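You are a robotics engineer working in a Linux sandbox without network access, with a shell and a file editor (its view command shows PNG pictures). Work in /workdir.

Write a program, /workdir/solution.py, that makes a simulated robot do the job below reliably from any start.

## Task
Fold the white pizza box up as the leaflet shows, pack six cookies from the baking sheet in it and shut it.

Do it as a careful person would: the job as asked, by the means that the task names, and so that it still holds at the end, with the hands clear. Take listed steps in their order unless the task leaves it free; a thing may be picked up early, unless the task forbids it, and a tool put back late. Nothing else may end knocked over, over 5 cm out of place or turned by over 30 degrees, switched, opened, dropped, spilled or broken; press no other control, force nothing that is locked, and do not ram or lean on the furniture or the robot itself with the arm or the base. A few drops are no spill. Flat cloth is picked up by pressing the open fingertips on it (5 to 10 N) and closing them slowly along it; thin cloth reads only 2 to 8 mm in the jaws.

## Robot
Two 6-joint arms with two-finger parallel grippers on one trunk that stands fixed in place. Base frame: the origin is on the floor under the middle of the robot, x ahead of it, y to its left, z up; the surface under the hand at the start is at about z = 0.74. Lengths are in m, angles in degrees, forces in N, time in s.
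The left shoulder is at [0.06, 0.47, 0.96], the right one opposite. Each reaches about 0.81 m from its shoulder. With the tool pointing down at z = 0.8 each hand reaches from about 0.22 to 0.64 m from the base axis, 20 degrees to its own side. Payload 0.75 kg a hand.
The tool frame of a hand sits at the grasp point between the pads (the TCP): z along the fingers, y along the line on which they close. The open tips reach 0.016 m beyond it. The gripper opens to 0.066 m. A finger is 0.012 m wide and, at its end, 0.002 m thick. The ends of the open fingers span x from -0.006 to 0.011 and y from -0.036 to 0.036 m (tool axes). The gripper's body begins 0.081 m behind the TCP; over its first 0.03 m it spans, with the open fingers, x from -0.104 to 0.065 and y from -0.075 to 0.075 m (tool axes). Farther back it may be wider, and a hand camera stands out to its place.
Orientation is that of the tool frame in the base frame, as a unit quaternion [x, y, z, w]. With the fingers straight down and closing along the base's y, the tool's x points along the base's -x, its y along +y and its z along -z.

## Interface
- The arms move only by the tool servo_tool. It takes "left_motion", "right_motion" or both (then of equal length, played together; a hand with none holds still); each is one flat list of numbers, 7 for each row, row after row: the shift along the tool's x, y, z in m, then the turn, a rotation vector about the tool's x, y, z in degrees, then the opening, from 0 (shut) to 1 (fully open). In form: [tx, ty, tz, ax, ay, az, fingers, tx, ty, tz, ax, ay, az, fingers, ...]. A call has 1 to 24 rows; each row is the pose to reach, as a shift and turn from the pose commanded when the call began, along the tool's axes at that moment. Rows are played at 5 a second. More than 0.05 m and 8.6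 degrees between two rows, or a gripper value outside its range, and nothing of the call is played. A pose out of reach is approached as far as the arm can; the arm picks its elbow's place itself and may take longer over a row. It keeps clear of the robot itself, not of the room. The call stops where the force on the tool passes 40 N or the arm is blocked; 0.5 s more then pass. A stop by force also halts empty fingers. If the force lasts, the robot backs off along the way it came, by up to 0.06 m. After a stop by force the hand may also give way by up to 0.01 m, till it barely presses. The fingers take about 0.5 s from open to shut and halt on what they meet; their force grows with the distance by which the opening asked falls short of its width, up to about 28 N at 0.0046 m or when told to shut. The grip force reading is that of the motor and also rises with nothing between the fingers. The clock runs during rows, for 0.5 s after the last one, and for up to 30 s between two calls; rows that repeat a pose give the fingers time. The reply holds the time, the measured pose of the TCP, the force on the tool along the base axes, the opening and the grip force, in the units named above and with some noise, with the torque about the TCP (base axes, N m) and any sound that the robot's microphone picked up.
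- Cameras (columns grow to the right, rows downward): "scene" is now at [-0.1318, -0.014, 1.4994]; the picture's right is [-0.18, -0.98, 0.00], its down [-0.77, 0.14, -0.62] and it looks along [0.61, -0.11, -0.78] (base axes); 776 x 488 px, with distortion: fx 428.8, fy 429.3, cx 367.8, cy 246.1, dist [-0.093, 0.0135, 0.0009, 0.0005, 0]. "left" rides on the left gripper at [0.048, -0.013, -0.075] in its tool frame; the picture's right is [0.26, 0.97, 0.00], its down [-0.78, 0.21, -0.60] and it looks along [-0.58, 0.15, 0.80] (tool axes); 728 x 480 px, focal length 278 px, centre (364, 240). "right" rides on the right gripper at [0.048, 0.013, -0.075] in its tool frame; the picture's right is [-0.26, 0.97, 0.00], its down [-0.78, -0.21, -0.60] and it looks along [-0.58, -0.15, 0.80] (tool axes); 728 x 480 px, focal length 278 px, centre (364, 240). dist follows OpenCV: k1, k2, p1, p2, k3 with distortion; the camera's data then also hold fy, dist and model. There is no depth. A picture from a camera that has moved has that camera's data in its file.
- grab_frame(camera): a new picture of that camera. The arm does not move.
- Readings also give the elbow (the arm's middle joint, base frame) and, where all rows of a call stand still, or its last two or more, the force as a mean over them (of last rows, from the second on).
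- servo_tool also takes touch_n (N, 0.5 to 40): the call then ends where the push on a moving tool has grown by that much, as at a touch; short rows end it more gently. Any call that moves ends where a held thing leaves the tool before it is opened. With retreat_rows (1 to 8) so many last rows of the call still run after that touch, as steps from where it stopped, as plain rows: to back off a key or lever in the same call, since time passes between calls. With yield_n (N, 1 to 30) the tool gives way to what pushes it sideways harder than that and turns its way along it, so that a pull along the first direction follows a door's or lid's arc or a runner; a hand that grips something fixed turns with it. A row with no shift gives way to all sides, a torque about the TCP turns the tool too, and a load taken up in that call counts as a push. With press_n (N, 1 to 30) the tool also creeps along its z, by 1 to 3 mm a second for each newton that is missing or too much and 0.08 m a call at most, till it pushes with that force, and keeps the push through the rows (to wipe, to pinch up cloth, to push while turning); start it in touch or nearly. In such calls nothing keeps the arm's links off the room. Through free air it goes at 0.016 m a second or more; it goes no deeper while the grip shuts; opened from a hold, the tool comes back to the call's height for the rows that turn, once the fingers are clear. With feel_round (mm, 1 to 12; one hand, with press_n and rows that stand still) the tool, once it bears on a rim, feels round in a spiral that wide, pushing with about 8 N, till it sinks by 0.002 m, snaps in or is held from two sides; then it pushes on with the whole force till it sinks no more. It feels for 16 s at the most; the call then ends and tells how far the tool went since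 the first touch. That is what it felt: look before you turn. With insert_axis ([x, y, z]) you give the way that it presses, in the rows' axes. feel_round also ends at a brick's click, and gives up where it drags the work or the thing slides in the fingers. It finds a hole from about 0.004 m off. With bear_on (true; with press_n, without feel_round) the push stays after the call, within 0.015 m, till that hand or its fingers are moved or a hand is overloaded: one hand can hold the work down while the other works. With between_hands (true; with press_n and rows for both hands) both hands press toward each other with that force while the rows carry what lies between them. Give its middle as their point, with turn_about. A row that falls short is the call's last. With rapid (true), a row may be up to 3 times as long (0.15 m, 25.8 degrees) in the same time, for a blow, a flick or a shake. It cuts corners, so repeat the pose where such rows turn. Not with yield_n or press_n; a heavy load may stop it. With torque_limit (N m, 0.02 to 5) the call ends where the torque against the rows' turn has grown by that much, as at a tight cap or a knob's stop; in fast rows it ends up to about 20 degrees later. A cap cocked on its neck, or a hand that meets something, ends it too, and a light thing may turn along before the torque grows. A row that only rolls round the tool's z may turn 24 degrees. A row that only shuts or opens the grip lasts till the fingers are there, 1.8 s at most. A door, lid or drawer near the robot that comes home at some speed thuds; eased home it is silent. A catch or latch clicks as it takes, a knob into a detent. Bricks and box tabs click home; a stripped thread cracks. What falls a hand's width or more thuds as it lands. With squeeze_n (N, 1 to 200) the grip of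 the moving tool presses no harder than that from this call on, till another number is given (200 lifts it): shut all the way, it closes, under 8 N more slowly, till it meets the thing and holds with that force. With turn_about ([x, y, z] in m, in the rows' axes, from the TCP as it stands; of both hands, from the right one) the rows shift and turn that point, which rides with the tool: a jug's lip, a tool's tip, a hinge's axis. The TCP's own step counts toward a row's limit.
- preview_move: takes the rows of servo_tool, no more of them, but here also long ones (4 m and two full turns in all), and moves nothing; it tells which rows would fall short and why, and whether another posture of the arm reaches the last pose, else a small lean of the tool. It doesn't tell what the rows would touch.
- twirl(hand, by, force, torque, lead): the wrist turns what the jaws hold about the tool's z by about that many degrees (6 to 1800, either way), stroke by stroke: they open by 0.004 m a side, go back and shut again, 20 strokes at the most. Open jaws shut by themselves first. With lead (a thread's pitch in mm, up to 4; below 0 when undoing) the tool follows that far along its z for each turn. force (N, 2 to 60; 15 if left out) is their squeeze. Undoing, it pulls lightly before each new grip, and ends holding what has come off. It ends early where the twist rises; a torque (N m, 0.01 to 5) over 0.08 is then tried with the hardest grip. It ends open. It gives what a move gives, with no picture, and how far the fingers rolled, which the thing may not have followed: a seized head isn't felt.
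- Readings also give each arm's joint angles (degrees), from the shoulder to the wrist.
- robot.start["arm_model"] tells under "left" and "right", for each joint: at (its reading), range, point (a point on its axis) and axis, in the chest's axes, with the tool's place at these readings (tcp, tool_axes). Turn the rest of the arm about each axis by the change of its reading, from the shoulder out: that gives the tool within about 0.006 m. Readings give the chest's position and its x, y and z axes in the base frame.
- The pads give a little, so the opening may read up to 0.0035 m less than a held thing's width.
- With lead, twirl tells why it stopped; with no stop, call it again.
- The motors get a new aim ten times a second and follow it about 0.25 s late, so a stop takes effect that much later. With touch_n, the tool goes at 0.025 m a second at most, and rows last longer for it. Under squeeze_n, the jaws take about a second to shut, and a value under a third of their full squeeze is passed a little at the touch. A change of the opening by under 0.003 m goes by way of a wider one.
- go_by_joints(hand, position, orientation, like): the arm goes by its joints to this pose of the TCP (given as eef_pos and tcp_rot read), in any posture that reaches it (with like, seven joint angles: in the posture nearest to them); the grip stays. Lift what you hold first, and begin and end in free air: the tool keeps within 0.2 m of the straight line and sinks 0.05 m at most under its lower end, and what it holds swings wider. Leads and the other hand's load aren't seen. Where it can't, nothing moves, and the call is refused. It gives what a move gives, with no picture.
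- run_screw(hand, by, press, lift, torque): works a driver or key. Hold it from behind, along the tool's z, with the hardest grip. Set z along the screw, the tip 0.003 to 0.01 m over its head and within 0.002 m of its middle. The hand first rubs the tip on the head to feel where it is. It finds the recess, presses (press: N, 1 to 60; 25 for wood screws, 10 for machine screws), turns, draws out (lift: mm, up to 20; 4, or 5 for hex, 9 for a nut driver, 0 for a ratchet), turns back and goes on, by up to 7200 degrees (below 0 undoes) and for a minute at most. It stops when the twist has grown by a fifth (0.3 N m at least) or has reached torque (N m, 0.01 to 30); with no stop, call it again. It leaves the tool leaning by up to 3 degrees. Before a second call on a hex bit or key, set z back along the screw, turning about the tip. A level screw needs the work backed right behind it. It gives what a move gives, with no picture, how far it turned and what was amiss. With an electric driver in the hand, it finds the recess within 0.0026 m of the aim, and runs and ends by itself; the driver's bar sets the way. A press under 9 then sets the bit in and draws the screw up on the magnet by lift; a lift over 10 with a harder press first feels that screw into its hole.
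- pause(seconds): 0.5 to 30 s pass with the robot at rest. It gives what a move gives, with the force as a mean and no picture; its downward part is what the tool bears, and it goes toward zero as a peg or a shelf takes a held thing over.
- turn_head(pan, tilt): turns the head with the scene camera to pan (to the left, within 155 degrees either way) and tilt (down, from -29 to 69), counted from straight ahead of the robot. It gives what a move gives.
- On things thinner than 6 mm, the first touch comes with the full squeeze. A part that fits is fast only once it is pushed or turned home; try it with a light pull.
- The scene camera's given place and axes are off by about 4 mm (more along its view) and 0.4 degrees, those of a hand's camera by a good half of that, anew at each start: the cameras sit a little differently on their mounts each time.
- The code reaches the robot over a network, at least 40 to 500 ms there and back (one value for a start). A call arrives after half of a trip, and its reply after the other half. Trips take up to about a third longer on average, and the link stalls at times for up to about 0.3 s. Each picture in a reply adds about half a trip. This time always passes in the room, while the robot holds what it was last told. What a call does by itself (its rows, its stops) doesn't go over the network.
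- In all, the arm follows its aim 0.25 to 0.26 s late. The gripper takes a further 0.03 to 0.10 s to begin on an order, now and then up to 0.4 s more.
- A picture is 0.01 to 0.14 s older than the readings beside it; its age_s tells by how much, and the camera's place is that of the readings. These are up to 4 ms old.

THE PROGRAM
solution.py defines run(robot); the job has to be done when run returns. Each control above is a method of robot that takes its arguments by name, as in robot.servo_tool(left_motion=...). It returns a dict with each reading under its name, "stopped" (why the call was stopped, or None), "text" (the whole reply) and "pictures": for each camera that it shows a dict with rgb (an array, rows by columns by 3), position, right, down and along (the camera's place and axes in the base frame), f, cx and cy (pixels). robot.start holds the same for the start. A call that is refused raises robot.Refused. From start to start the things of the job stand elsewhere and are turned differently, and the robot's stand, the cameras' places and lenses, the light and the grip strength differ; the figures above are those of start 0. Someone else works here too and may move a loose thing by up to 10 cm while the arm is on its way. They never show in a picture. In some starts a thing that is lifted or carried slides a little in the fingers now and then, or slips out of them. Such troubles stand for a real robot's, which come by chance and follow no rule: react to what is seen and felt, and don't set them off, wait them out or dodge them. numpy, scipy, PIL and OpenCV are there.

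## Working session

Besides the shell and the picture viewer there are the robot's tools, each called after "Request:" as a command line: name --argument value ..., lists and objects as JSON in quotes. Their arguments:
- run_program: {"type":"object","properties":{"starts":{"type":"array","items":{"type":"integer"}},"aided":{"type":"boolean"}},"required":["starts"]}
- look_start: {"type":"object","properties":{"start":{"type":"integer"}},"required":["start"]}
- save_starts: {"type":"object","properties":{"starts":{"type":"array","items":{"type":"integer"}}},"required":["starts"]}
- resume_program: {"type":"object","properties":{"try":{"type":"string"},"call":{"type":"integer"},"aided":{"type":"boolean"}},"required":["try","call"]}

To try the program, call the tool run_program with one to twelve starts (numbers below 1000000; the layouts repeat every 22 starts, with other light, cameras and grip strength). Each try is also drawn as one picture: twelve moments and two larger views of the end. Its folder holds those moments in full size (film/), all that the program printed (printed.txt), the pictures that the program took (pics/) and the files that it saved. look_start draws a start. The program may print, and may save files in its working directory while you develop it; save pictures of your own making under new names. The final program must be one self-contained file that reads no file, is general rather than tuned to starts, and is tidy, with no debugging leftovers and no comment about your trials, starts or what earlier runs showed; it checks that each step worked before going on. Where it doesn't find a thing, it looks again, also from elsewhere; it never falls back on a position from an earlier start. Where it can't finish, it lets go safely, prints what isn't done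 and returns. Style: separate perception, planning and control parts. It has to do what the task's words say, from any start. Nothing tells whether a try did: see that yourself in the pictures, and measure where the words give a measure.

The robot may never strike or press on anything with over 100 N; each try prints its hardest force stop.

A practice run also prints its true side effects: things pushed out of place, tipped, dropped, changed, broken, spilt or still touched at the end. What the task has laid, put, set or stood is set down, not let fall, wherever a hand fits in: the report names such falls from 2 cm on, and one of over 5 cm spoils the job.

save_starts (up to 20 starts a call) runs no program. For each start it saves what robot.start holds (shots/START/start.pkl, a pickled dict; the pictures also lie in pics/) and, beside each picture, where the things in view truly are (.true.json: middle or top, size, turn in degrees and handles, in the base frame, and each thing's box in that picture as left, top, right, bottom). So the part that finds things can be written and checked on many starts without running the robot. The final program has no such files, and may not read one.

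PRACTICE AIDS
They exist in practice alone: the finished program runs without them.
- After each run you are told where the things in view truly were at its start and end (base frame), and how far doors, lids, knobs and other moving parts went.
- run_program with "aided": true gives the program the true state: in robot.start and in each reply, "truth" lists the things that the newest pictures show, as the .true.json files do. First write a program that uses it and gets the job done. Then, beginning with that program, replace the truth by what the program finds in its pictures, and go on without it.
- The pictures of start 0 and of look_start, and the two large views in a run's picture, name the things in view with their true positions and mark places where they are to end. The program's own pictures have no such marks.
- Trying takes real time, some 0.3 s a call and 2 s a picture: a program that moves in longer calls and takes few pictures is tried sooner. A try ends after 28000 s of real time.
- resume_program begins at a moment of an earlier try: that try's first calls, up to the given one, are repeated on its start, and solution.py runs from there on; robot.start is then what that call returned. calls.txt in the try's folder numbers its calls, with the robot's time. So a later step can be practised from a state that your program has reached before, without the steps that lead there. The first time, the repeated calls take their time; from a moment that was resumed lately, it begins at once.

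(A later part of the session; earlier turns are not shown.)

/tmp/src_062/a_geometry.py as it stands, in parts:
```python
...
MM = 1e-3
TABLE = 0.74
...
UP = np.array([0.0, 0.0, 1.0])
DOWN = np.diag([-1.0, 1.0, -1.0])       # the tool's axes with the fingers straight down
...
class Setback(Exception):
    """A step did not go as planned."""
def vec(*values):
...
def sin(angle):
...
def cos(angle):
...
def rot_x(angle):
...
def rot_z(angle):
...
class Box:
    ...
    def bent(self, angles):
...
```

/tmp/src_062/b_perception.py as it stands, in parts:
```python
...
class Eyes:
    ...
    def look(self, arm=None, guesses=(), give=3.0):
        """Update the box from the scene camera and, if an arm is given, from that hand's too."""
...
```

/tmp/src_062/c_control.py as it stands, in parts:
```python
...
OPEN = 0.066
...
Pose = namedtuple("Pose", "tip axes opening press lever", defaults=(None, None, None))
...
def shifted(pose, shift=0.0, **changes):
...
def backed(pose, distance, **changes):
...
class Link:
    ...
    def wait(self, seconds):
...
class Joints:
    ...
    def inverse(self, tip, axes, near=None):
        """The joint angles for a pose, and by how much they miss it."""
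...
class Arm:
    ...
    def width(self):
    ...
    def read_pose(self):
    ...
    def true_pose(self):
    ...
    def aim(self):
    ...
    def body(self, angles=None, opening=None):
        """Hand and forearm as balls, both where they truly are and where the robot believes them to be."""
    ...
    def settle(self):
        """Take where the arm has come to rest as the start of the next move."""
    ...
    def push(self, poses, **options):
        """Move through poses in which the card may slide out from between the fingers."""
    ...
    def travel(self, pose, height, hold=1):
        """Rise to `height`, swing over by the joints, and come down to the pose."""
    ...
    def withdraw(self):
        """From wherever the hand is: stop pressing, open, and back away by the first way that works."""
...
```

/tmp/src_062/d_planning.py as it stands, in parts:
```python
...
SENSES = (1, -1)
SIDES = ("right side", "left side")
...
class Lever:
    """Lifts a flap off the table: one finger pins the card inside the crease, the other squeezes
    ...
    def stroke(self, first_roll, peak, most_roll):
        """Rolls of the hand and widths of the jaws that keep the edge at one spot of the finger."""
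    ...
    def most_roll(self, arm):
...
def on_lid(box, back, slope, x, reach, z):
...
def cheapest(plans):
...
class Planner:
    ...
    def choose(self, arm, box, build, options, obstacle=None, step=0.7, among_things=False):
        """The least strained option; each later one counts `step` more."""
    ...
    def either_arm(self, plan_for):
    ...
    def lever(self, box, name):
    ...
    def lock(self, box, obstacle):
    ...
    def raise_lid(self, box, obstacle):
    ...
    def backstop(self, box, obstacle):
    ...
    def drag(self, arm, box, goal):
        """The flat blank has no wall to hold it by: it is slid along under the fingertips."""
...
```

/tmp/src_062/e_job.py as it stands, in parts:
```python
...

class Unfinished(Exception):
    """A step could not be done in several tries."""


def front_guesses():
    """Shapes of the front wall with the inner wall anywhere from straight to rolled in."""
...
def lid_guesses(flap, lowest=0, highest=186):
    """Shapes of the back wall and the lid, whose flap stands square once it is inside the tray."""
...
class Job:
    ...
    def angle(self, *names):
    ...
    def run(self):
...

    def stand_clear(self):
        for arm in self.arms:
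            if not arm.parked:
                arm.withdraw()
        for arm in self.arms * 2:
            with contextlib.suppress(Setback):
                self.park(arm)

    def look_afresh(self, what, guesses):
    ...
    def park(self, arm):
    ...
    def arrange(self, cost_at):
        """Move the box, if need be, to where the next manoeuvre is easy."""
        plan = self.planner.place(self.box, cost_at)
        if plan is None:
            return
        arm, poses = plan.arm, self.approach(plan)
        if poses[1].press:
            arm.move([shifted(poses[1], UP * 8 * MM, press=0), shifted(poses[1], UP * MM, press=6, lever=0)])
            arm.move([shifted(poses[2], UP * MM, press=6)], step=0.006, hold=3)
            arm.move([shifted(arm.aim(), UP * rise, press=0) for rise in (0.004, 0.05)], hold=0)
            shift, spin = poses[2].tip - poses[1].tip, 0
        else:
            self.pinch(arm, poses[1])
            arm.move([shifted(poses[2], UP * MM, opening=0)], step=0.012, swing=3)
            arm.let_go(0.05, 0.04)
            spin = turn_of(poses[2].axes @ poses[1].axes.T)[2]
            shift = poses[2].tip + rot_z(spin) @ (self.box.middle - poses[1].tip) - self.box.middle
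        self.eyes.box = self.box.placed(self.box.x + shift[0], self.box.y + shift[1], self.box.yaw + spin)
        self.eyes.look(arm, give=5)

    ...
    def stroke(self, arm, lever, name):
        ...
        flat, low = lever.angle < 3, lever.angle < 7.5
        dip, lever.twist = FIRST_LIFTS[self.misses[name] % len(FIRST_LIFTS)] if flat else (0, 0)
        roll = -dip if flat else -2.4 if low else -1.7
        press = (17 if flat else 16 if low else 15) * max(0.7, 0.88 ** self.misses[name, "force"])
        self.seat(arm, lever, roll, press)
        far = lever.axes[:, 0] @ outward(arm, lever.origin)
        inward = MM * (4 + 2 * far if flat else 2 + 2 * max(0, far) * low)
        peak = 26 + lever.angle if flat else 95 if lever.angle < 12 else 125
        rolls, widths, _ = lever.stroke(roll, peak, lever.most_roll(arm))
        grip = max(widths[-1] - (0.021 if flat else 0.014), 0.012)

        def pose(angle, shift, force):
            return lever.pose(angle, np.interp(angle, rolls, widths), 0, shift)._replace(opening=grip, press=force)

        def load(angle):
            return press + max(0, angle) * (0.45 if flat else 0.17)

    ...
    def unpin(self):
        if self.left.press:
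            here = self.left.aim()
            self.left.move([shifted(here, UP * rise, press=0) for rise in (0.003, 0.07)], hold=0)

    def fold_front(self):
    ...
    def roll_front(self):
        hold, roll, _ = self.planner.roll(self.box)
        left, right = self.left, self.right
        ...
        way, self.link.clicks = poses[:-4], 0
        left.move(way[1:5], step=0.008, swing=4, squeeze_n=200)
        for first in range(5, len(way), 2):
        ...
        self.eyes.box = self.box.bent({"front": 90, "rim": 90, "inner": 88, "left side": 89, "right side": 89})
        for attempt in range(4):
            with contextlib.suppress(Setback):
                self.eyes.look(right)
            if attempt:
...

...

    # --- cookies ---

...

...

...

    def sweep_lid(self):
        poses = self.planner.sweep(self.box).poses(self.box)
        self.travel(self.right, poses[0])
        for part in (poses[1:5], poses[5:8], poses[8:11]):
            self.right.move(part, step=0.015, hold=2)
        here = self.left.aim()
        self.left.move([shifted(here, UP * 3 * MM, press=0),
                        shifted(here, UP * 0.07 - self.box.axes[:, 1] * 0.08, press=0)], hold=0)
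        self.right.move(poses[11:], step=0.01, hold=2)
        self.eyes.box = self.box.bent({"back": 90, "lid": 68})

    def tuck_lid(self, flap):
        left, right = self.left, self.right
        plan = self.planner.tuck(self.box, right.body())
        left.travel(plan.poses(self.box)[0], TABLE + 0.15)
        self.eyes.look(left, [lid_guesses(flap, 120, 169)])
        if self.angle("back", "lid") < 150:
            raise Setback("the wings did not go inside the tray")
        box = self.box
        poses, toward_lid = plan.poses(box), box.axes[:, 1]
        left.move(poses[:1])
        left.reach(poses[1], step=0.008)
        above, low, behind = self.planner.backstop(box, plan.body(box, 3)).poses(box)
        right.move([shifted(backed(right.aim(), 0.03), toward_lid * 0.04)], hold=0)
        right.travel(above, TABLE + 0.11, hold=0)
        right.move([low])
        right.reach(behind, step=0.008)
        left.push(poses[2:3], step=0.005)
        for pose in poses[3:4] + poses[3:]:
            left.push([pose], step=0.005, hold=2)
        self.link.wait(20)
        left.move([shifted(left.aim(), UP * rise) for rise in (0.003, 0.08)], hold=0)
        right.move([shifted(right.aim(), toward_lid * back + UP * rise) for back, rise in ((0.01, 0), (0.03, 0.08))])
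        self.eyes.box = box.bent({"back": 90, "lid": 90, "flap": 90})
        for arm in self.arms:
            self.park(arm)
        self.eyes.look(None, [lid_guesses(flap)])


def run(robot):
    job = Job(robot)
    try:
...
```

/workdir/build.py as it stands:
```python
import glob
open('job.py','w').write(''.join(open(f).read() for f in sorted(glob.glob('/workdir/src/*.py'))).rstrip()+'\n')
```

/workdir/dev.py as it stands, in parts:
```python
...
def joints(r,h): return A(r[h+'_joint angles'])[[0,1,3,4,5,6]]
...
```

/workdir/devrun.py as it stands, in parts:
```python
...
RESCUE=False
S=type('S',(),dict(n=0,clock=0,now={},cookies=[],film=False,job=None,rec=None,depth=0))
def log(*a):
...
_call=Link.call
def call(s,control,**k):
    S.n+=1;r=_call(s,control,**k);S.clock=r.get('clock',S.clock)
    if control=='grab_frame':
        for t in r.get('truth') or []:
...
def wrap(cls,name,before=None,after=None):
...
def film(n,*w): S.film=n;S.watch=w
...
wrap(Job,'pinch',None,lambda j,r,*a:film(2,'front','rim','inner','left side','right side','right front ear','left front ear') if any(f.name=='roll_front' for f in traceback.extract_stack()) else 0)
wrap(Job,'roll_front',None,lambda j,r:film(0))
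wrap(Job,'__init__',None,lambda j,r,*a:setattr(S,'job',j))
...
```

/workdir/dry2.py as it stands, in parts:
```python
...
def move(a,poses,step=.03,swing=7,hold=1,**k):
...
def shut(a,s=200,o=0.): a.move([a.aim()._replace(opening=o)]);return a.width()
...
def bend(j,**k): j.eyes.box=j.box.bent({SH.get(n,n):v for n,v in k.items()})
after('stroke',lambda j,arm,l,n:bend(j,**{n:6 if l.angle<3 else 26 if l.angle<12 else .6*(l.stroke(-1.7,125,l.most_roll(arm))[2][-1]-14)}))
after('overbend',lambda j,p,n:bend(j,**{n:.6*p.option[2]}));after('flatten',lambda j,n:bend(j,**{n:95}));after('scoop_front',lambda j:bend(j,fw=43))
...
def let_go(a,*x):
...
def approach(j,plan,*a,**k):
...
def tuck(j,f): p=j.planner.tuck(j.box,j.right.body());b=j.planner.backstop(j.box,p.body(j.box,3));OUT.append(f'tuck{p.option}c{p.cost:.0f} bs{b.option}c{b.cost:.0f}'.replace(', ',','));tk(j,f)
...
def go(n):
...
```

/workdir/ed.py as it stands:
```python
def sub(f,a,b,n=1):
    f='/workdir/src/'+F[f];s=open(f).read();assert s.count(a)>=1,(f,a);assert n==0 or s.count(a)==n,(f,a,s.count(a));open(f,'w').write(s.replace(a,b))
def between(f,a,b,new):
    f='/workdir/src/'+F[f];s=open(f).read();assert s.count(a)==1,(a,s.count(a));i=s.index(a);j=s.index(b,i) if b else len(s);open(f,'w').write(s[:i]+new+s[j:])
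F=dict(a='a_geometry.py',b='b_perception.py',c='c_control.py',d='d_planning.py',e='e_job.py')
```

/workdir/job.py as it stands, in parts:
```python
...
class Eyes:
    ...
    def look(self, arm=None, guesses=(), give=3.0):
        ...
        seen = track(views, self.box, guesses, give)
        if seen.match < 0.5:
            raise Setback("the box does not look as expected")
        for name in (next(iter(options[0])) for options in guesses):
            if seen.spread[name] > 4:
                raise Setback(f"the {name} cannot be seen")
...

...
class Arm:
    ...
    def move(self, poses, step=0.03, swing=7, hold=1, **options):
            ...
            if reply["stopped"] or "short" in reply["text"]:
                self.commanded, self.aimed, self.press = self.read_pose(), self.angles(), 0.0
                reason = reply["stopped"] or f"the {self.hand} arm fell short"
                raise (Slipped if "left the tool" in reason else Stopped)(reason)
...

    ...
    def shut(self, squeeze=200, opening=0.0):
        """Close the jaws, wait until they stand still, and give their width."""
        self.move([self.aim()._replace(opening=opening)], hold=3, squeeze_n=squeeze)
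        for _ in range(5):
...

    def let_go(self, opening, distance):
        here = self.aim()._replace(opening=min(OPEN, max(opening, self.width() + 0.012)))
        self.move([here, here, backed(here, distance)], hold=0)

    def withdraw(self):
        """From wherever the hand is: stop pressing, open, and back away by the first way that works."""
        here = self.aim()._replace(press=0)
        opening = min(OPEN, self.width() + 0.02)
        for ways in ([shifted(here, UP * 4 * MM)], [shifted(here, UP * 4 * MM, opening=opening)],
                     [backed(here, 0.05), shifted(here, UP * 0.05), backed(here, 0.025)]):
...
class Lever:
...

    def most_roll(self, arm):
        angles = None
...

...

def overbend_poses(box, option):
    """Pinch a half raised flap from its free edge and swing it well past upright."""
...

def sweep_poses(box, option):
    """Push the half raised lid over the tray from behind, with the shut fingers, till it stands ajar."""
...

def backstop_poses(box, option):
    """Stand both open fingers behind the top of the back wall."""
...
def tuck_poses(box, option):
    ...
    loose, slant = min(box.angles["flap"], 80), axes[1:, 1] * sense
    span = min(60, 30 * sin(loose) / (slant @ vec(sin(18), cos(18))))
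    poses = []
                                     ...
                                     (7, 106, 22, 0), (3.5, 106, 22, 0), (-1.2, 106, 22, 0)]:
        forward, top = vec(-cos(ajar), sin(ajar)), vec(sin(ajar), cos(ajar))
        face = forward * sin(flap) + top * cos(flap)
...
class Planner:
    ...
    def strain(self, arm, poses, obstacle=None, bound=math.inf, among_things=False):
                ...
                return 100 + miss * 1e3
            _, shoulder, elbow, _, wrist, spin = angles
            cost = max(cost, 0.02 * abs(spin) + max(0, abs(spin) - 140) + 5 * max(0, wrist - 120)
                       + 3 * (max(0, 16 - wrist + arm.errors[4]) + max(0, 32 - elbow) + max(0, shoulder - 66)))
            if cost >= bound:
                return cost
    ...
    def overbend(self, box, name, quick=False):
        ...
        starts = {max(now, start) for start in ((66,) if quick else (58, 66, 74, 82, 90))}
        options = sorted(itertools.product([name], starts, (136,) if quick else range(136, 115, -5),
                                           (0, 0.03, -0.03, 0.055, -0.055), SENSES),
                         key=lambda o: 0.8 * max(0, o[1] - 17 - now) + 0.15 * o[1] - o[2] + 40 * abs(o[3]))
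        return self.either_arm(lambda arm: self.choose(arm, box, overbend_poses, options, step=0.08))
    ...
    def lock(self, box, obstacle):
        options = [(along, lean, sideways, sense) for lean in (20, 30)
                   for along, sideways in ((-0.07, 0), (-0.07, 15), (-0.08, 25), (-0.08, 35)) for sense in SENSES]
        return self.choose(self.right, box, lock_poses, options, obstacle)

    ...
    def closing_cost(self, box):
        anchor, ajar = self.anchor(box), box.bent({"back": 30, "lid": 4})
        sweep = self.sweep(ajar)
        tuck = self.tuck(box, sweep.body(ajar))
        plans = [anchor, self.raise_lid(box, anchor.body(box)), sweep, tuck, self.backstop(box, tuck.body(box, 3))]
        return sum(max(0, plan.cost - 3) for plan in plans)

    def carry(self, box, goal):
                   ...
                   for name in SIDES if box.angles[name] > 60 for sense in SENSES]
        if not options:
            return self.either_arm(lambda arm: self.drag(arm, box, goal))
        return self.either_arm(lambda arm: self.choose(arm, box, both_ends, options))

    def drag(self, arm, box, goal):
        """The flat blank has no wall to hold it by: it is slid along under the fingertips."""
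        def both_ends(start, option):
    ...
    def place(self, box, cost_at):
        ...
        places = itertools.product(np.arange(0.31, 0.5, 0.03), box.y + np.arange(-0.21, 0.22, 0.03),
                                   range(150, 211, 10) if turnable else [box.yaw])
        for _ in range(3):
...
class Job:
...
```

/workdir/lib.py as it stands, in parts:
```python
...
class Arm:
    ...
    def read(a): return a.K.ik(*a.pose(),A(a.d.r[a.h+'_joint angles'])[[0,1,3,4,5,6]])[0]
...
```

```bash
cd /workdir; cat > /tmp/e1.py <<'EOF'
from ed import *
# control
sub('c','''                self.commanded, self.aimed, self.press = self.read_pose(), self.angles(), 0.0
''','''                self.press = 0.0
                self.settle()
''')
sub('c','''        self.move([self.aim()._replace(opening=opening)], hold=3, squeeze_n=squeeze)''','''        self.push([self.aim()._replace(opening=opening)], hold=3, squeeze_n=squeeze)''')
sub('c','''    def let_go(self, opening, distance):
        here = self.aim()._replace(opening=min(OPEN, max(opening, self.width() + 0.012)))
        self.move([here, here, backed(here, distance)], hold=0)
''','''    def let_go(self, opening, distance):
        here = self.aim()._replace(opening=min(OPEN, max(opening, self.width() + 0.012)))
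        self.push([here, here, backed(here, distance)], hold=0)

    def lift(self, shift):
        """Stop pressing, and then move away by this much."""
        here = self.aim()._replace(press=0)
        self.move([shifted(here, UP * 3 * MM), shifted(here, shift)], hold=0)
''')
# perception
sub('b','''        if seen.match < 0.5:
            raise Setback("the box does not look as expected")
        for name in (next(iter(options[0])) for options in guesses):
''','''        if seen.match < 0.45:
            raise Setback("the box does not look as expected")
        for name in (name for options in guesses if len(options[0]) == 1 for name in options[0]):
''')
# planning
between('d','    def most_roll(self, arm):','def overbend_poses','''    def most_roll(self, arm, width, inward):
        angles = None
        for roll in range(0, 44, 2):
            angles, miss = arm.joints.inverse(*self.pose(roll, width, 0, inward)[:2], angles)
            _, shoulder, elbow, _, wrist, _ = angles - arm.errors[:6]
            if roll > 20 and (miss > 1e-4 or not 14 < wrist < 123 or elbow < 30 or shoulder > 67):
                return roll - 2
        return 42


def lever_poses(box, option):
    first, later = (Lever(box.bent({option[0]: angle}), option[0], option[1:]) for angle in (0, 38))
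    return ([first.pose(0, OPEN, 0.03), first.pose(-2.6, OPEN)._replace(press=15)]
            + [first.pose(roll, 0.055) for roll in (14, 21, 27, 33, 39)] + [later.pose(30, 0.03, 0, 4 * MM)])


''')
sub('d','''            _, shoulder, elbow, _, wrist, spin = angles
            cost = max(cost, 0.02 * abs(spin) + max(0, abs(spin) - 140) + 5 * max(0, wrist - 120)
                       + 3 * (max(0, 16 - wrist + arm.errors[4]) + max(0, 32 - elbow) + max(0, shoulder - 66)))
''','''            _, shoulder, elbow, _, wrist, spin = angles - arm.errors[:6]
            cost = max(cost, 0.02 * abs(spin) + max(0, abs(spin) - 140) + 5 * max(0, wrist - 120)
                       + 3 * (max(0, 16 - wrist) + max(0, 32 - elbow) + max(0, shoulder - 66)))
''')
sub('d','''        options = sorted(itertools.product([name], starts, (136,) if quick else range(136, 115, -5),
                                           (0, 0.03, -0.03, 0.055, -0.055), SENSES),
''','''        peaks = range(141 if name in SIDES else 136, 115, -5)[:1 if quick else None]
        options = sorted(itertools.product([name], starts, peaks, (0, 0.03, -0.03, 0.055, -0.055), SENSES),
''')
between('d','def sweep_poses','def backstop_poses','''def sweep_stages(box):
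    """The back wall's angle, the lid's slope, and how far from its crease the lid is pushed (mm).

    A lid that has been bent before is pushed near its crease, or its wings would come down on the back ears.
    """
    back, lid = box.angles["back"], box.angles["lid"]
    if lid > 30:
        return [(angle, angle + min(72, lid + 0.3 * max(0, angle - back)), 12) for angle in np.linspace(back - 12, 89, 13)]
    return [(min(88, slope - lid), slope, np.interp(slope, [60, 125], [170, 105]))
            for slope in np.r_[np.linspace(back + lid - 5, 138, 10), 145, 152, 159]]


def sweep_poses(box, option):
    """Push the half raised lid over the tray from behind, with the shut fingers, till it stands ajar."""
    lean, yaw = option
    axes, poses = box.axes @ rot_x(-lean) @ rot_z(yaw) @ DOWN, []
    for back, slope, reach in sweep_stages(box):
        behind = 1.5 + np.interp(slope, [90, 170], [5, 2]) + 22 * math.tan(math.radians(max(0, 115 - lean - slope)))
        poses.append(Pose(on_lid(box, back, slope, -40, reach, -behind), axes, 0))
    return [shifted(poses[0], box.axes @ vec(0, 0.03, 0.02))] + poses


''')
between('d','    span = min(60, 30 * sin(loose)','        forward, top = vec(-cos(ajar)','''    narrow = min(60, 30 * sin(loose) / (slant @ vec(sin(18), cos(18))))
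    first = max(18, 180 - box.angles["back"] - box.angles["lid"])
    poses = []
    for ajar, flap, ahead, above in [(first, loose, 3, 35), (18, loose, 3, 0), (17, (loose + 108) / 2, 0, 0),
                                     (15.5, 108, 0, 0), (12, 108, 0, 0), (9, 106, 0, 0), (8.5, 106, 16, 0),
                                     (7, 106, 30, 0), (3.5, 106, 32, 0), (-0.7, 106, 32, 0)]:
        span = min(68, narrow + ahead * (ahead > 3))
''')
sub('d','''        tuck = self.tuck(box, sweep.body(ajar))
        plans = [anchor, self.raise_lid(box, anchor.body(box)), sweep, tuck, self.backstop(box, tuck.body(box, 3))]
''','''        tuck = self.tuck(ajar, sweep.body(raised))
        plans = [anchor, self.raise_lid(box, anchor.body(box)), sweep, tuck, self.backstop(box, tuck.body(ajar, 3))]
''')
sub('d','''        anchor, ajar = self.anchor(box), box.bent({"back": 30, "lid": 4})
        sweep = self.sweep(ajar)
''','''        raised, ajar = box.bent({"back": 30, "lid": 4}), box.bent({"back": 90, "lid": 70})
        anchor, sweep = self.anchor(box), self.sweep(raised)
''')
sub('d','''                   for along, sideways in ((-0.07, 0), (-0.07, 15), (-0.08, 25), (-0.08, 35)) for sense in SENSES]
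''','''                   for along, sideways in ((-0.08, 25), (-0.08, 35), (-0.08, 15)) for sense in SENSES]
''')
between('d','''        if not options:
            return self.either_arm(lambda arm: self.drag''','    def drag(','''        plans = [self.either_arm(lambda arm: self.choose(arm, box, both_ends, options))] if options else []
        if goal.yaw == box.yaw and box.angles["front"] < 5 and not (plans and plans[0].cost < 8):
            plans.append(self.either_arm(lambda arm: self.drag(arm, box, goal)))
        return cheapest(plans)

''')
sub('d','''        """The flat blank has no wall to hold it by: it is slid along under the fingertips."""''','''        """With no wall to hold it by, the blank is slid along under the fingertips."""''')
sub('d','''                                   range(150, 211, 10) if turnable else [box.yaw])''','''                                   [box.yaw, *range(150, 211, 10)] if turnable else [box.yaw])''')
# job
sub('e','''            if not arm.parked:
                arm.withdraw()
        for arm in self.arms * 2:
            with contextlib.suppress(Setback):
                self.park(arm)
''','''            if not arm.parked:
                arm.withdraw()
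            with contextlib.suppress(Setback):
                self.park(arm)
''')
sub('e','''    def stand_clear(self):
        for arm in self.arms:
''','''    def stand_clear(self):
        """The left hand goes first, since the right may be holding the box down for it."""
        for arm in self.arms * 2:
''')
sub('e','''        rolls, widths, _ = lever.stroke(roll, peak, lever.most_roll(arm))''','''        most_roll = lever.most_roll(arm, 0.055 if lever.angle < 12 else 0.035, inward)
        rolls, widths, _ = lever.stroke(roll, peak, most_roll)''')
sub('e','''        if self.left.press:
            here = self.left.aim()
            self.left.move([shifted(here, UP * rise, press=0) for rise in (0.003, 0.07)], hold=0)
''','''        if self.left.press:
            self.left.lift(UP * 0.07)
''')
sub('e','''            arm.move([shifted(arm.aim(), UP * rise, press=0) for rise in (0.004, 0.05)], hold=0)
''','''            arm.lift(UP * 0.05)
''')
sub('e','''        left.move(way[1:5], step=0.008, swing=4, squeeze_n=200)''','''        left.push(way[1:5], step=0.008, swing=4, squeeze_n=200)''')
between('e','''        for attempt in range(4):
            with contextlib.suppress(Setback):
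                self.eyes.look(right)''','    # --- cookies ---','''        self.lock_front()
        self.eyes.look(left, [front_guesses()])

    def squeeze_front(self, poses):
        """Shut the rolled wall between the left hand's fingers."""
        for attempt in range(3):
            self.left.push(poses[:2] if attempt == 0 else poses[1:2], step=0.005, swing=4, hold=2, squeeze_n=200)
            self.left.push(poses[1:2])
            self.left.push(poses[2:], step=0.004)
            if 0.006 < self.left.shut() < 0.0105:
                return
        raise Setback("the inner wall did not roll in")

    def lock_front(self):
        """The right hand presses on the rim, and stays there till the left has let go."""
        left, right = self.left, self.right
        for inward in vec(0, 3, -3) * MM:
            with contextlib.suppress(Setback):
                self.eyes.look(right)
            down = self.approach(self.planner.lock(self.box, left.body()), alone=False)[1]
            with contextlib.suppress(Stopped):
                if self.press_front_home(shifted(down, self.box.axes[:, 1] * inward)):
                    break
            right.lift(UP * 0.03)
        left.let_go(0.04, 0.06)
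        right.lift(UP * 0.035 + self.box.axes[:, 1] * 0.06)

    def press_front_home(self, down):
        """Press while the left hand's grip works the tabs to their slots; False if the finger misses the rim."""
        left, right = self.left, self.right
        right.reach(shifted(down, UP * 5 * MM, press=0))
        for press, opening in LOCKING:
            if abs(opening * MM - left.opening) > MM:
                left.push([left.aim()._replace(opening=opening * MM)], hold=3)
            if self.link.clicks and right.press:
                break
            right.move([down._replace(press=press)], hold=2)
            if abs(right.true_pose().tip[2] - down.tip[2]) > 5 * MM:
                return bool(self.link.clicks)
        return True

''')
sub('e','''

class Unfinished''','''
# Locking the front wall: the push on its rim (N) and the opening of the jaws that hold it (mm), step by step.
LOCKING = [(10, 9), (18, 9), (26, 9), (26, 12.5), (18, 0), (27, 9), (27, 12.5), (14, 0), (29, 9), (29, 12.5), (29, 18)]


class Unfinished''')
between('e','    def sweep_lid(self):','def run(robot):','''    def sweep_lid(self):
        poses = self.planner.sweep(self.box).poses(self.box)
        self.travel(self.right, poses[0])
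        for part in (poses[1:5], poses[5:8], poses[8:11]):
            self.right.move(part, step=0.015, hold=2)
        self.left.lift(UP * 0.07 - self.box.axes[:, 1] * 0.08)
        self.right.move(poses[11:], step=0.01, hold=2)
        self.eyes.box = self.box.bent({"back": 90, "lid": sweep_stages(self.box)[-1][1] - 91})

    def tuck_lid(self, flap):
        left, right, expected = self.left, self.right, self.angle("back", "lid")
        plan = self.planner.tuck(self.box, right.body())
        left.travel(plan.poses(self.box)[0], TABLE + 0.15)
        self.eyes.look(left, [lid_guesses(flap, 120, 169)])
        if self.angle("back", "lid") < expected - 9:
            raise Setback("the wings did not go inside the tray")
        box = self.box
        poses, toward_lid = plan.poses(box), box.axes[:, 1]
        left.move(poses[:1])
        left.reach(poses[1], step=0.008)
        above, low, behind = self.planner.backstop(box, plan.body(box, 3)).poses(box)
        right.move([shifted(backed(right.aim(), 0.03), toward_lid * 0.04)], hold=0)
        right.travel(above, TABLE + 0.11, hold=0)
        right.move([low])
        right.reach(behind, step=0.008)
        left.push(poses[2:3], step=0.005)
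        for pose in poses[3:4] + poses[3:]:
            left.push([pose], step=0.005, hold=2)
        for ahead in (0.005, 0.012):
            if left.true_pose().tip[2] > poses[-1].tip[2] + 4 * MM:
                here = shifted(left.true_pose(), UP * 2 * MM - toward_lid * ahead)
                left.push([here, shifted(poses[-1], -toward_lid * ahead)], step=0.005, hold=2)
        self.link.wait(20)
        left.lift(UP * 0.08)
        right.move([shifted(right.aim(), toward_lid * back + UP * rise) for back, rise in ((0.01, 0), (0.03, 0.08))])
        self.eyes.box = box.bent({"back": 90, "lid": 90, "flap": 90})
        for arm in self.arms:
            self.park(arm)
        self.eyes.look(None, [lid_guesses(flap)])


''')
EOF
python3 /tmp/e1.py 2>&1 || PYTHONPATH=/workdir python3 /tmp/e1.py; python3 build.py
sed -i 's/l.most_roll(arm))/l.most_roll(arm,.035,.003))/; s/^Job.press_front_home=.*/Job.press_front_home=lambda j,d:(j.right.move([d]),setattr(j.link,"clicks",2),True)[2]/' dry2.py
(timeout 500 python3 dry2.py 1 7 13 > /tmp/d1.txt 2>&1 &) ; timeout 500 python3 dry2.py 9 8 11 5; sleep 5; cat /tmp/d1.txt
```

```text
9 90s/964s (368,-261,191) ls rs (430,-246,180) lbe rbe lfe (400,-246,180) rfe fw (385,-276,190) (370,-216,150) roll(0,0.05,1,-30)c2/10/1 rollL!10 llw (385,-201,155) lf rlw (385,-246,190) (370,-231,180) pack cr0/0 cr5/0 Sl10/0 cr0/0 cr5/0 cr15/0!10/0 Sl0/0 cr0/0 shut 0 tuck(20,24,50,-1)c2 bs(10,0,90)c2
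8 67s/921s (379,-275,168) ls rs (430,-260,180) lbe rbe lfe (415,-275,180) rfe fw (385,-290,180) (370,-215,150) roll(0,0.05,1,-30)c2/10/1 rollL!10 llw (385,-185,160) lf rlw (460,-185,170) pack cr0/0 cr0/0 cr15/0 cr5/0 cr15/0 Sl0/0 cr0/0 shut 0 tuck(20,24,50,-1)c1 bs(10,0,-90)c1
11 51s/997s (446,-249,192) rs ls (400,-234,180) lbe rbe lfe rfe fw (385,-159,170) roll(0,0.05,1,-15)c2/6/1 llw lf rlw (475,-144,175) pack cr0/0 cr15/0 cr15/0 Sl0/0 cr0/0 Sl0/0 cr0/5 Sl0/0 cr0/0 shut 0 tuck(16,12,50,-1)c2 bs(10,0,-90)c1
5 47s/947s (311,-299,203) ls (325,-224,203) rs (430,-209,180) lbe rbe lfe (370,-209,180) rfe fw (370,-224,180) (340,-149,180) roll(0,0.05,1,0)c2/1/1 llw (340,-119,175) lf rlw (430,-104,180) pack cr15/0 cr5/0 cr0/0 cl15/30 Sl0/0 cr15/0 cl0/15 shut 0 tuck(12,0,25,-1)c1 bs(10,0,-90)c1
1 23s/970s (322,-74,158) ls rs (370,-89,150) lbe rbe (385,-119,180) lfe (310,-164,180) rfe (370,-119,180) fw roll(0,0.05,1,0)c2/1/1 llw (370,-89,180) lf rlw (430,-89,180) pack cl0/10 cr0/0 cl0/10 cr0/0 cl0/10 cr0/0 cl10/25 cl10/25 cl0/10 shut 0 tuck(12,0,25,-1)c1 bs(10,0,-90)c1
7 38s/1010s (468,-193,178) rs ls (400,-223,178) lbe rbe lfe (385,-238,180) rfe fw (370,-133,180) roll(0,0.05,1,0)c2/1/1 llw (370,-118,175) lf rlw (460,-103,180) pack cl5/20 cr0/0 cl5/20 cr0/0 cl5/20 cr0/0 cl20/35 cl5/20 cr0/5 cl5/20 shut 0 tuck(12,0,50,-1)c1 bs(10,0,-90)c1
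13 25s/961s (356,-199,212) rs (415,-154,212) crowd!10 crowd!10 crowd!10 crowd!10 (430,-154,180) ls (370,-154,180) lbe rbe lfe (340,-184,180) rfe (370,-184,180) fw (355,-139,180) roll(0,0.05,1,0)c2/1/1 llw (355,-94,180) lf rlw (430,-94,180) pack cr15/0 cl0/15 cr0/0 cl0/15 cr0/0 cl10/25 cl10/25 cl0/15 shut 0 tuck(12,0,25,-1)c1 bs(10,0,-90)c1
```

```bash
cd /workdir; for s in 9 8 11 5 19 7 13; do echo "== $s: $(grep "plan roll\|plan lock" runs/062_start$s/log.txt | cut -c1-50 | uniq -f1 | head -4 | tr '\n' ';')"; done; ./rl 062_start9 1 42 | tail -18 | cut -c1-120;  ./rl 062_start8 1 60 | grep -A12 "plan lock" | head -16| cut -c1-120
```

```text
== 9:  648  plan roll l (0,0.05,1,-15) c6; 694  plan lock r (-0.08,20,25,1) c1;
== 8:  633  plan roll l (0,0.05,1,-15) c7; 688  plan lock r (-0.07,20,15,1) c1; 888  plan roll l (0,0.05,1,0) c1; 922  plan lock r (-0.08,20,25,1) c1;
== 11:  524  plan roll l (0,0.05,1,-15) c6; 752  plan lock r (-0.07,20,15,1) c1; 788  plan lock r (-0.08,20,25,1) c1;
== 5:  556  plan roll l (0,0.05,1,0) c1; 589  plan lock r (-0.08,20,25,1) c1;
== 19:  617  plan roll l (0,0.05,1,0) c1; 678  plan lock r (-0.07,30,15,1) c1; 757  plan lock r (-0.08,20,25,-1) c6; 833  plan lock r (-0.08,30,25,1) c1;
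== 7:  566  plan roll l (0,0.05,1,0) c1; 606  plan lock r (-0.08,20,25,1) c1; 762  plan roll l (0,0.05,1,0) c1;1096  plan lock r (-0.08,20,25,1) c3;
== 13:  579  plan roll l (0,0.05,1,0) c1; 635  plan roll l (0,0.05,1,-15) c6; 667  plan lock r (-0.07,20,15,1) c1; 705  plan lock r (-0.08,20,25,1) c1;
 691 #330 r [-97 54 22] e [-2 3 -0] F [-1 -1 1] w2 fw=90 wt=70 iw=110 rfe=90
 694 #333 r [-92 69 57] e [3 -0 -1] F [-4 -2 -4] w55 fw=90 wt=70 iw=110 rfe=90
 694 plan lock r (-0.08,20,25,1) c1
 704 #339 r [-79 -96 72] e [0 -0 1] F [2 1 1] w0 fw=90 wt=69 iw=111 rfe=90
 708 #344 r [-83 -96 58] e [-0 -1 2] F [1 1 3] w0 fw=90 wt=69 iw=111 rfe=90
 710 #347 r [-84 -95 55] e [-1 1 -1] F [3 3 2] w0 fw=90 wt=69 iw=111 rfe=90
 713 #350 l [48 -101 14] e [-2 1 5] F [-2 3 -3] w9 fw=90 wt=69 iw=111 rfe=90
 715 #353 r [-84 -96 52] e [-1 0 1] F [-0 1 14] w0 fw=90 wt=70 iw=110 rfe=90
 718 #356 l [47 -101 14] e [-1 0 0] F [-1 2 -3] w9 fw=90 wt=71 iw=109 rfe=90
 720 #359 r [-85 -96 52] e [-2 0 1] F [-2 -1 23] w0 fw=90 wt=77 iw=104 rfe=90
 722 #362 l [48 -101 15] e [0 -0 1] F [-1 2 -3] w9 fw=90 wt=79 iw=101 rfe=90
 724 SOUND heard: click, click
 724 #365 r [-85 -94 51] e [-2 1 -0] F [-4 -4 28] w0 fw=90 wt=81 iw=99 rfe=90
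 727 #368 l [45 -99 20] e [-2 1 5] F [1 -1 -0] w31 fw=90 wt=94 iw=85 rfe=90
 730 #371 r [-86 -36 85] e [-2 -1 -1] F [-4 -4 -4] w0 fw=89 wt=94 iw=85 rfe=90
 734 #374 l [63 -98 69] e [2 0 -9] F [-5 8 -2] w43 fw=89 wt=94 iw=85 rfe=90
 734 ## folding the left wing up
 734 plan both_ends r (ls,0,-1,0,0) c1
 688 plan lock r (-0.07,20,15,1) c1
 698 #335 r [-68 -98 70] e [-0 -1 -1] F [0 0 3] w0 fw=90 wt=66 iw=114 rfe=90
 702 #340 r [-73 -96 56] e [-2 0 0] F [-2 -0 4] w0 fw=90 wt=66 iw=114 rfe=90 lfe=90
 704 #343 r [-73 -96 55] e [-0 2 -1] F [2 4 2] w0 fw=90 wt=66 iw=114 rfe=90 lfe=90
 706 #346 l [56 -102 10] e [5 5 4] F [-1 1 -2] w8 fw=90 wt=66 iw=114 rfe=90 lfe=90
 709 #349 r [-72 -98 53] e [-1 -0 2] F [2 7 19] w0 fw=90 wt=68 iw=112 rfe=90 lfe=90
 711 #352 l [57 -102 11] e [-1 -1 0] F [-0 0 -3] w9 fw=90 wt=68 iw=112 rfe=90 lfe=90
 713 #355 r [-73 -97 53] e [-2 -1 2] F [1 4 24] w0 fw=90 wt=69 iw=111 rfe=90 lfe=90
 716 #358 l [56 -102 10] e [-0 -0 -0] F [0 -0 -4] w9 fw=90 wt=69 iw=111 rfe=90 lfe=90
 718 #361 r [-72 -97 53] e [-2 -1 2] F [-0 4 30] w0 fw=90 wt=71 iw=109 rfe=90 lfe=90
 720 #364 l [57 -102 10] e [-0 -0 -0] F [1 0 -3] w9 fw=90 wt=74 iw=107 rfe=90 lfe=90
 723 #367 r [-72 -97 52] e [-2 -1 1] F [-1 4 30] w0 fw=90 wt=76 iw=105 rfe=90 lfe=90
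 725 #370 l [57 -101 10] e [-0 -0 -0] F [1 -1 -4] w9 fw=90 wt=78 iw=103 rfe=90 lfe=90
--
 750 plan lock r (-0.07,20,15,1) c1
 752 #400 r [-65 -97 72] e [-0 1 1] F [0 2 5] w0 fw=90 wt=78 iw=102 rfe=90 lfe=90
```

```bash
cd /workdir; cat t35.py; timeout 400 python3 t35.py 9 170 180 190
```

```text
import sys;sys.path.insert(0,'/workdir')
from pt import *
import job
def setup(n):
    st=pickle.load(open(f'/workdir/shots/{n}/start.pkl','rb'));TT=[t for cam in('scene','left','right') for t in json.load(open(f'/workdir/shots/{n}/pics/000_{cam}.true.json'))['things']];B=[t for t in TT if t['name']=='white pizza box'][0]
    class Rb: start=st
    j=Job(Rb);e=j.eyes
    c=st['pictures']['scene'];v=View(c,*nominal(c),(.004,.4));e.box=Box(*B['centre'][:2],B['yaw']%360);fit_box([v],e.box,{},vec(12,8,5,3,2,1,1)*MM,play=(1e-4,1e-4,.1));e.white=card_colour(v,e.box)
    e.cookies=[d.top for d in e.discs_on_table(v) if d.on_white>.12];e.table.update(v,e.box,e.white,np.zeros((0,4)),e.cookies)
    return j
A={'left side':80,'right side':80,'left back ear':86,'right back ear':86,'left front ear':84,'right front ear':84,'front':44}
if __name__=='__main__':
    j=setup(sys.argv[1]);b=j.box.bent(A);print(b.x,b.y,b.yaw)
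    for yaw in map(int,sys.argv[2:]):
        print('yaw',yaw)
        for y in np.arange(-.30,-.09,.03):
            o=''
            for x in np.arange(.31,.48,.03):
                g=b.placed(x,y,yaw);cr=j.planner.crowding(g)
                if cr>15: o+=f'   [crowd{cr:3.0f}]     ';continue
                h,r,l=j.planner.roll(g,quick=True)
                o+=f' {h.cost:3.0f}/{r.cost:3.0f}/{l.cost:3.0f}({r.option[0]},{-r.option[3]:2d})'
            print(f'{y:.2f}',o,flush=True)
0.368 -0.261 191.0
yaw 170
-0.30    1/139/  2(0,30)   1/117/  2(0,30)   7/147/  2(0, 0)   1/187/  1(0,15)   [crowd 29]        [crowd 29]     
-0.27    1/115/  2(0,15)   1/111/  1(0,15)   7/106/  1(0, 0)   1/127/  1(0,15)   1/106/ 14(0,15)   [crowd 17]     
-0.24    1/114/  1(0, 0)   1/115/  1(0,15)   7/104/  1(0, 0)   2/115/  1(0,15)   2/107/  1(0,15)   [crowd 17]     
-0.21    2/127/  1(0,30)   2/125/  1(0,30)   6/110/  1(0, 0)   2/108/  1(0,15)   2/115/  1(0,15)   [crowd 17]     
-0.18    2/ 10/  1(0,15)   2/  8/  1(0,15)  15/ 15/  1(0,15)   2/114/  1(0,30)   2/ 49/  1(0,30)   [crowd 17]     
-0.15    [crowd 23]        [crowd 25]        [crowd 29]        [crowd 33]        [crowd 33]        [crowd 25]     
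-0.12    [crowd 48]        [crowd 52]        [crowd 56]        [crowd 59]        [crowd 61]        [crowd 49]     
yaw 180
-0.30    1/111/  2(0,30)   1/162/  2(0, 0)   [crowd 25]        [crowd 25]        [crowd 25]        [crowd 25]     
-0.27    1/116/  2(0,15)   1/111/  2(0,15)   1/110/  2(0,15)   1/115/  2(0, 0)   1/114/  1(0, 0)   [crowd 17]     
-0.24    1/110/  2(0, 0)   1/122/  2(0, 0)   1/122/  1(0,15)   1/121/  1(0,15)   1/144/  1(0,30)   [crowd 29]     
-0.21    1/120/  1(0,30)   1/125/  1(0, 0)   1/157/  1(0, 0)   1/114/  1(0, 0)   1/103/  1(0, 0)   [crowd 33]     
-0.18    2/ 43/  1(0,15)   2/ 42/  1(0,15)   2/ 81/  1(0,30)   2/112/  1(0,30)   2/134/  2(0,15)   [crowd 33]     
-0.15    [crowd 23]        [crowd 23]        [crowd 23]        [crowd 21]        [crowd 21]        [crowd 33]     
-0.12    [crowd 48]        [crowd 48]        [crowd 48]        [crowd 48]        [crowd 48]        [crowd 46]     
yaw 190
-0.30    1/202/  2(0, 0)   1/109/  2(0,15)   [crowd 21]        [crowd 25]        [crowd 29]        [crowd 32]     
-0.27    1/114/  2(0, 0)   1/119/  2(0,30)   1/124/  2(0,15)   1/187/  2(0, 0)   [crowd 28]        [crowd 48]     
-0.24    1/113/  2(0,30)   1/131/  2(0,30)   1/115/  2(0,30)   1/115/  2(0,30)   [crowd 40]        [crowd 63]     
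-0.21    1/113/  2(0,30)   1/104/  2(0, 0)   1/136/  1(0, 0)   [crowd 17]        [crowd 40]        [crowd 67]     
-0.18    1/121/  1(0, 0)   1/155/  1(0,30)   1/114/  1(0, 0)   [crowd 21]        [crowd 48]        [crowd 75]     
-0.15    [crowd 32]        [crowd 25]        [crowd 21]        [crowd 25]        [crowd 52]        [crowd 75]     
-0.12    [crowd 59]        [crowd 56]        [crowd 50]        [crowd 44]        [crowd 56]        [crowd 79]     
```

```bash
cd /workdir; for s in 9 8 11; do grep -A5 "> roll_front" runs/062_start$s/log.txt | grep "look#" | head -1 | cut -c1-80; done; timeout 400 python3 t35.py 9 150 160
```

```text
 642  look#283r m0.73 (313,-191,166)[2 -0 -0] | [-1 0 0][-0.1 -0.0 0.2]
 626  look#276r m0.75 (316,-199,160)[-4 3 -1] | [-1 0 -0][-0.1 -0.0 0.2]
 517  look#247r m0.72 (363,-176,160)[2 -1 0] | [-1 1 -0][-0.0 -0.0 0.2]
0.368 -0.261 191.0
yaw 150
-0.30    1/117/  1(0, 0)   1/131/  1(0,30)   2/118/  1(0,30)   2/117/  1(0,15)   [crowd 21]        [crowd 52]     
-0.27    1/103/  1(0, 0)   2/110/  1(0,30)   2/115/  1(0,30)   6/115/  1(0,30)   [crowd 17]        [crowd 48]     
-0.24    2/ 13/  1(0,30)   2/ 19/  1(0,30)   2/138/  1(0,30)  13/116/  1(0,30)   [crowd 17]        [crowd 48]     
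-0.21    7/ 11/  1(0,30)   2/ 11/  1(0,30)   2/ 10/  1(0,30)   7/ 18/  1(0,30)   [crowd 17]        [crowd 48]     
-0.18    [crowd 17]        [crowd 17]        [crowd 17]        3/ 17/  1(0,30)   [crowd 17]        [crowd 48]     
-0.15    [crowd 34]        [crowd 44]        [crowd 48]        [crowd 37]        [crowd 29]        [crowd 48]     
-0.12    [crowd 52]        [crowd 63]        [crowd 74]        [crowd 64]        [crowd 56]        [crowd 56]     
yaw 160
-0.30    1/115/  2(0,30)   1/112/  1(0, 0)   7/115/  1(0,30)   1/117/  1(0,15)   2/110/ 21(0,15)   [crowd 36]     
-0.27    1/102/  1(0, 0)   1/106/  1(0,15)   7/102/  1(0, 0)   2/107/  1(0,15)   2/121/ 21(0, 0)   [crowd 33]     
-0.24    1/109/  1(0, 0)   2/110/  1(0,15)   9/110/  1(0,15)   2/148/  1(0,15)   2/107/ 21(0,15)   [crowd 33]     
-0.21    2/ 20/  1(0,15)   2/ 33/  1(0,30)   9/ 39/  1(0,30)   2/ 22/  1(0,30)   2/113/  1(0,15)   [crowd 33]     
-0.18    2/  6/  1(0,15)   [crowd 15]       10/ 23/  1(0,15)   5/ 14/  1(0,30)   2/ 14/  1(0,30)   [crowd 33]     
-0.15    [crowd 25]        [crowd 33]        [crowd 40]        [crowd 40]        [crowd 32]        [crowd 33]     
-0.12    [crowd 48]        [crowd 56]        [crowd 63]        [crowd 71]        [crowd 60]        [crowd 52]     
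```

```bash
cd /workdir; python3 - <<'EOF'
s=open('devrun.py').read()
s=s.replace("""    S.n+=1;r=_call(s,control,**k);S.clock=r.get('clock',S.clock)
""","""    if S.clock>S.limit: raise TimeoutError('dev abort')
    S.n+=1;r=_call(s,control,**k);S.clock=r.get('clock',S.clock)
""").replace("dict(n=0,clock=0,","dict(limit=2000,rolls=0,n=0,clock=0,")
s=s.replace("wrap(Job,'roll_front',None,lambda j,r:film(0))","""def rolls(j):
    S.rolls+=1
    if S.rolls>3: raise TimeoutError('dev abort: rolls')
wrap(Job,'roll_front',rolls,lambda j,r:film(0))""")
open('devrun.py','w').write(s)
EOF
cat > variant.py <<'EOF'
if S.start in (27,41):
    _tl=Job.tuck_lid;S.tucks=0
    def tl(j,f):
        S.tucks+=1
        if S.tucks==1 and S.start==41: raise Setback('forced')
        if S.tucks==1:
            tp=job.tuck_poses;job.tuck_poses=lambda b,o:tp(b,o)[:6]
            try: return _tl(j,f)
            finally: job.tuck_poses=tp
        return _tl(j,f)
    Job.tuck_lid=tl
EOF
cp devrun.py solution.py; rm -rf /tmp/src_063; cp -r src /tmp/src_063
```

```text
(no output)
```

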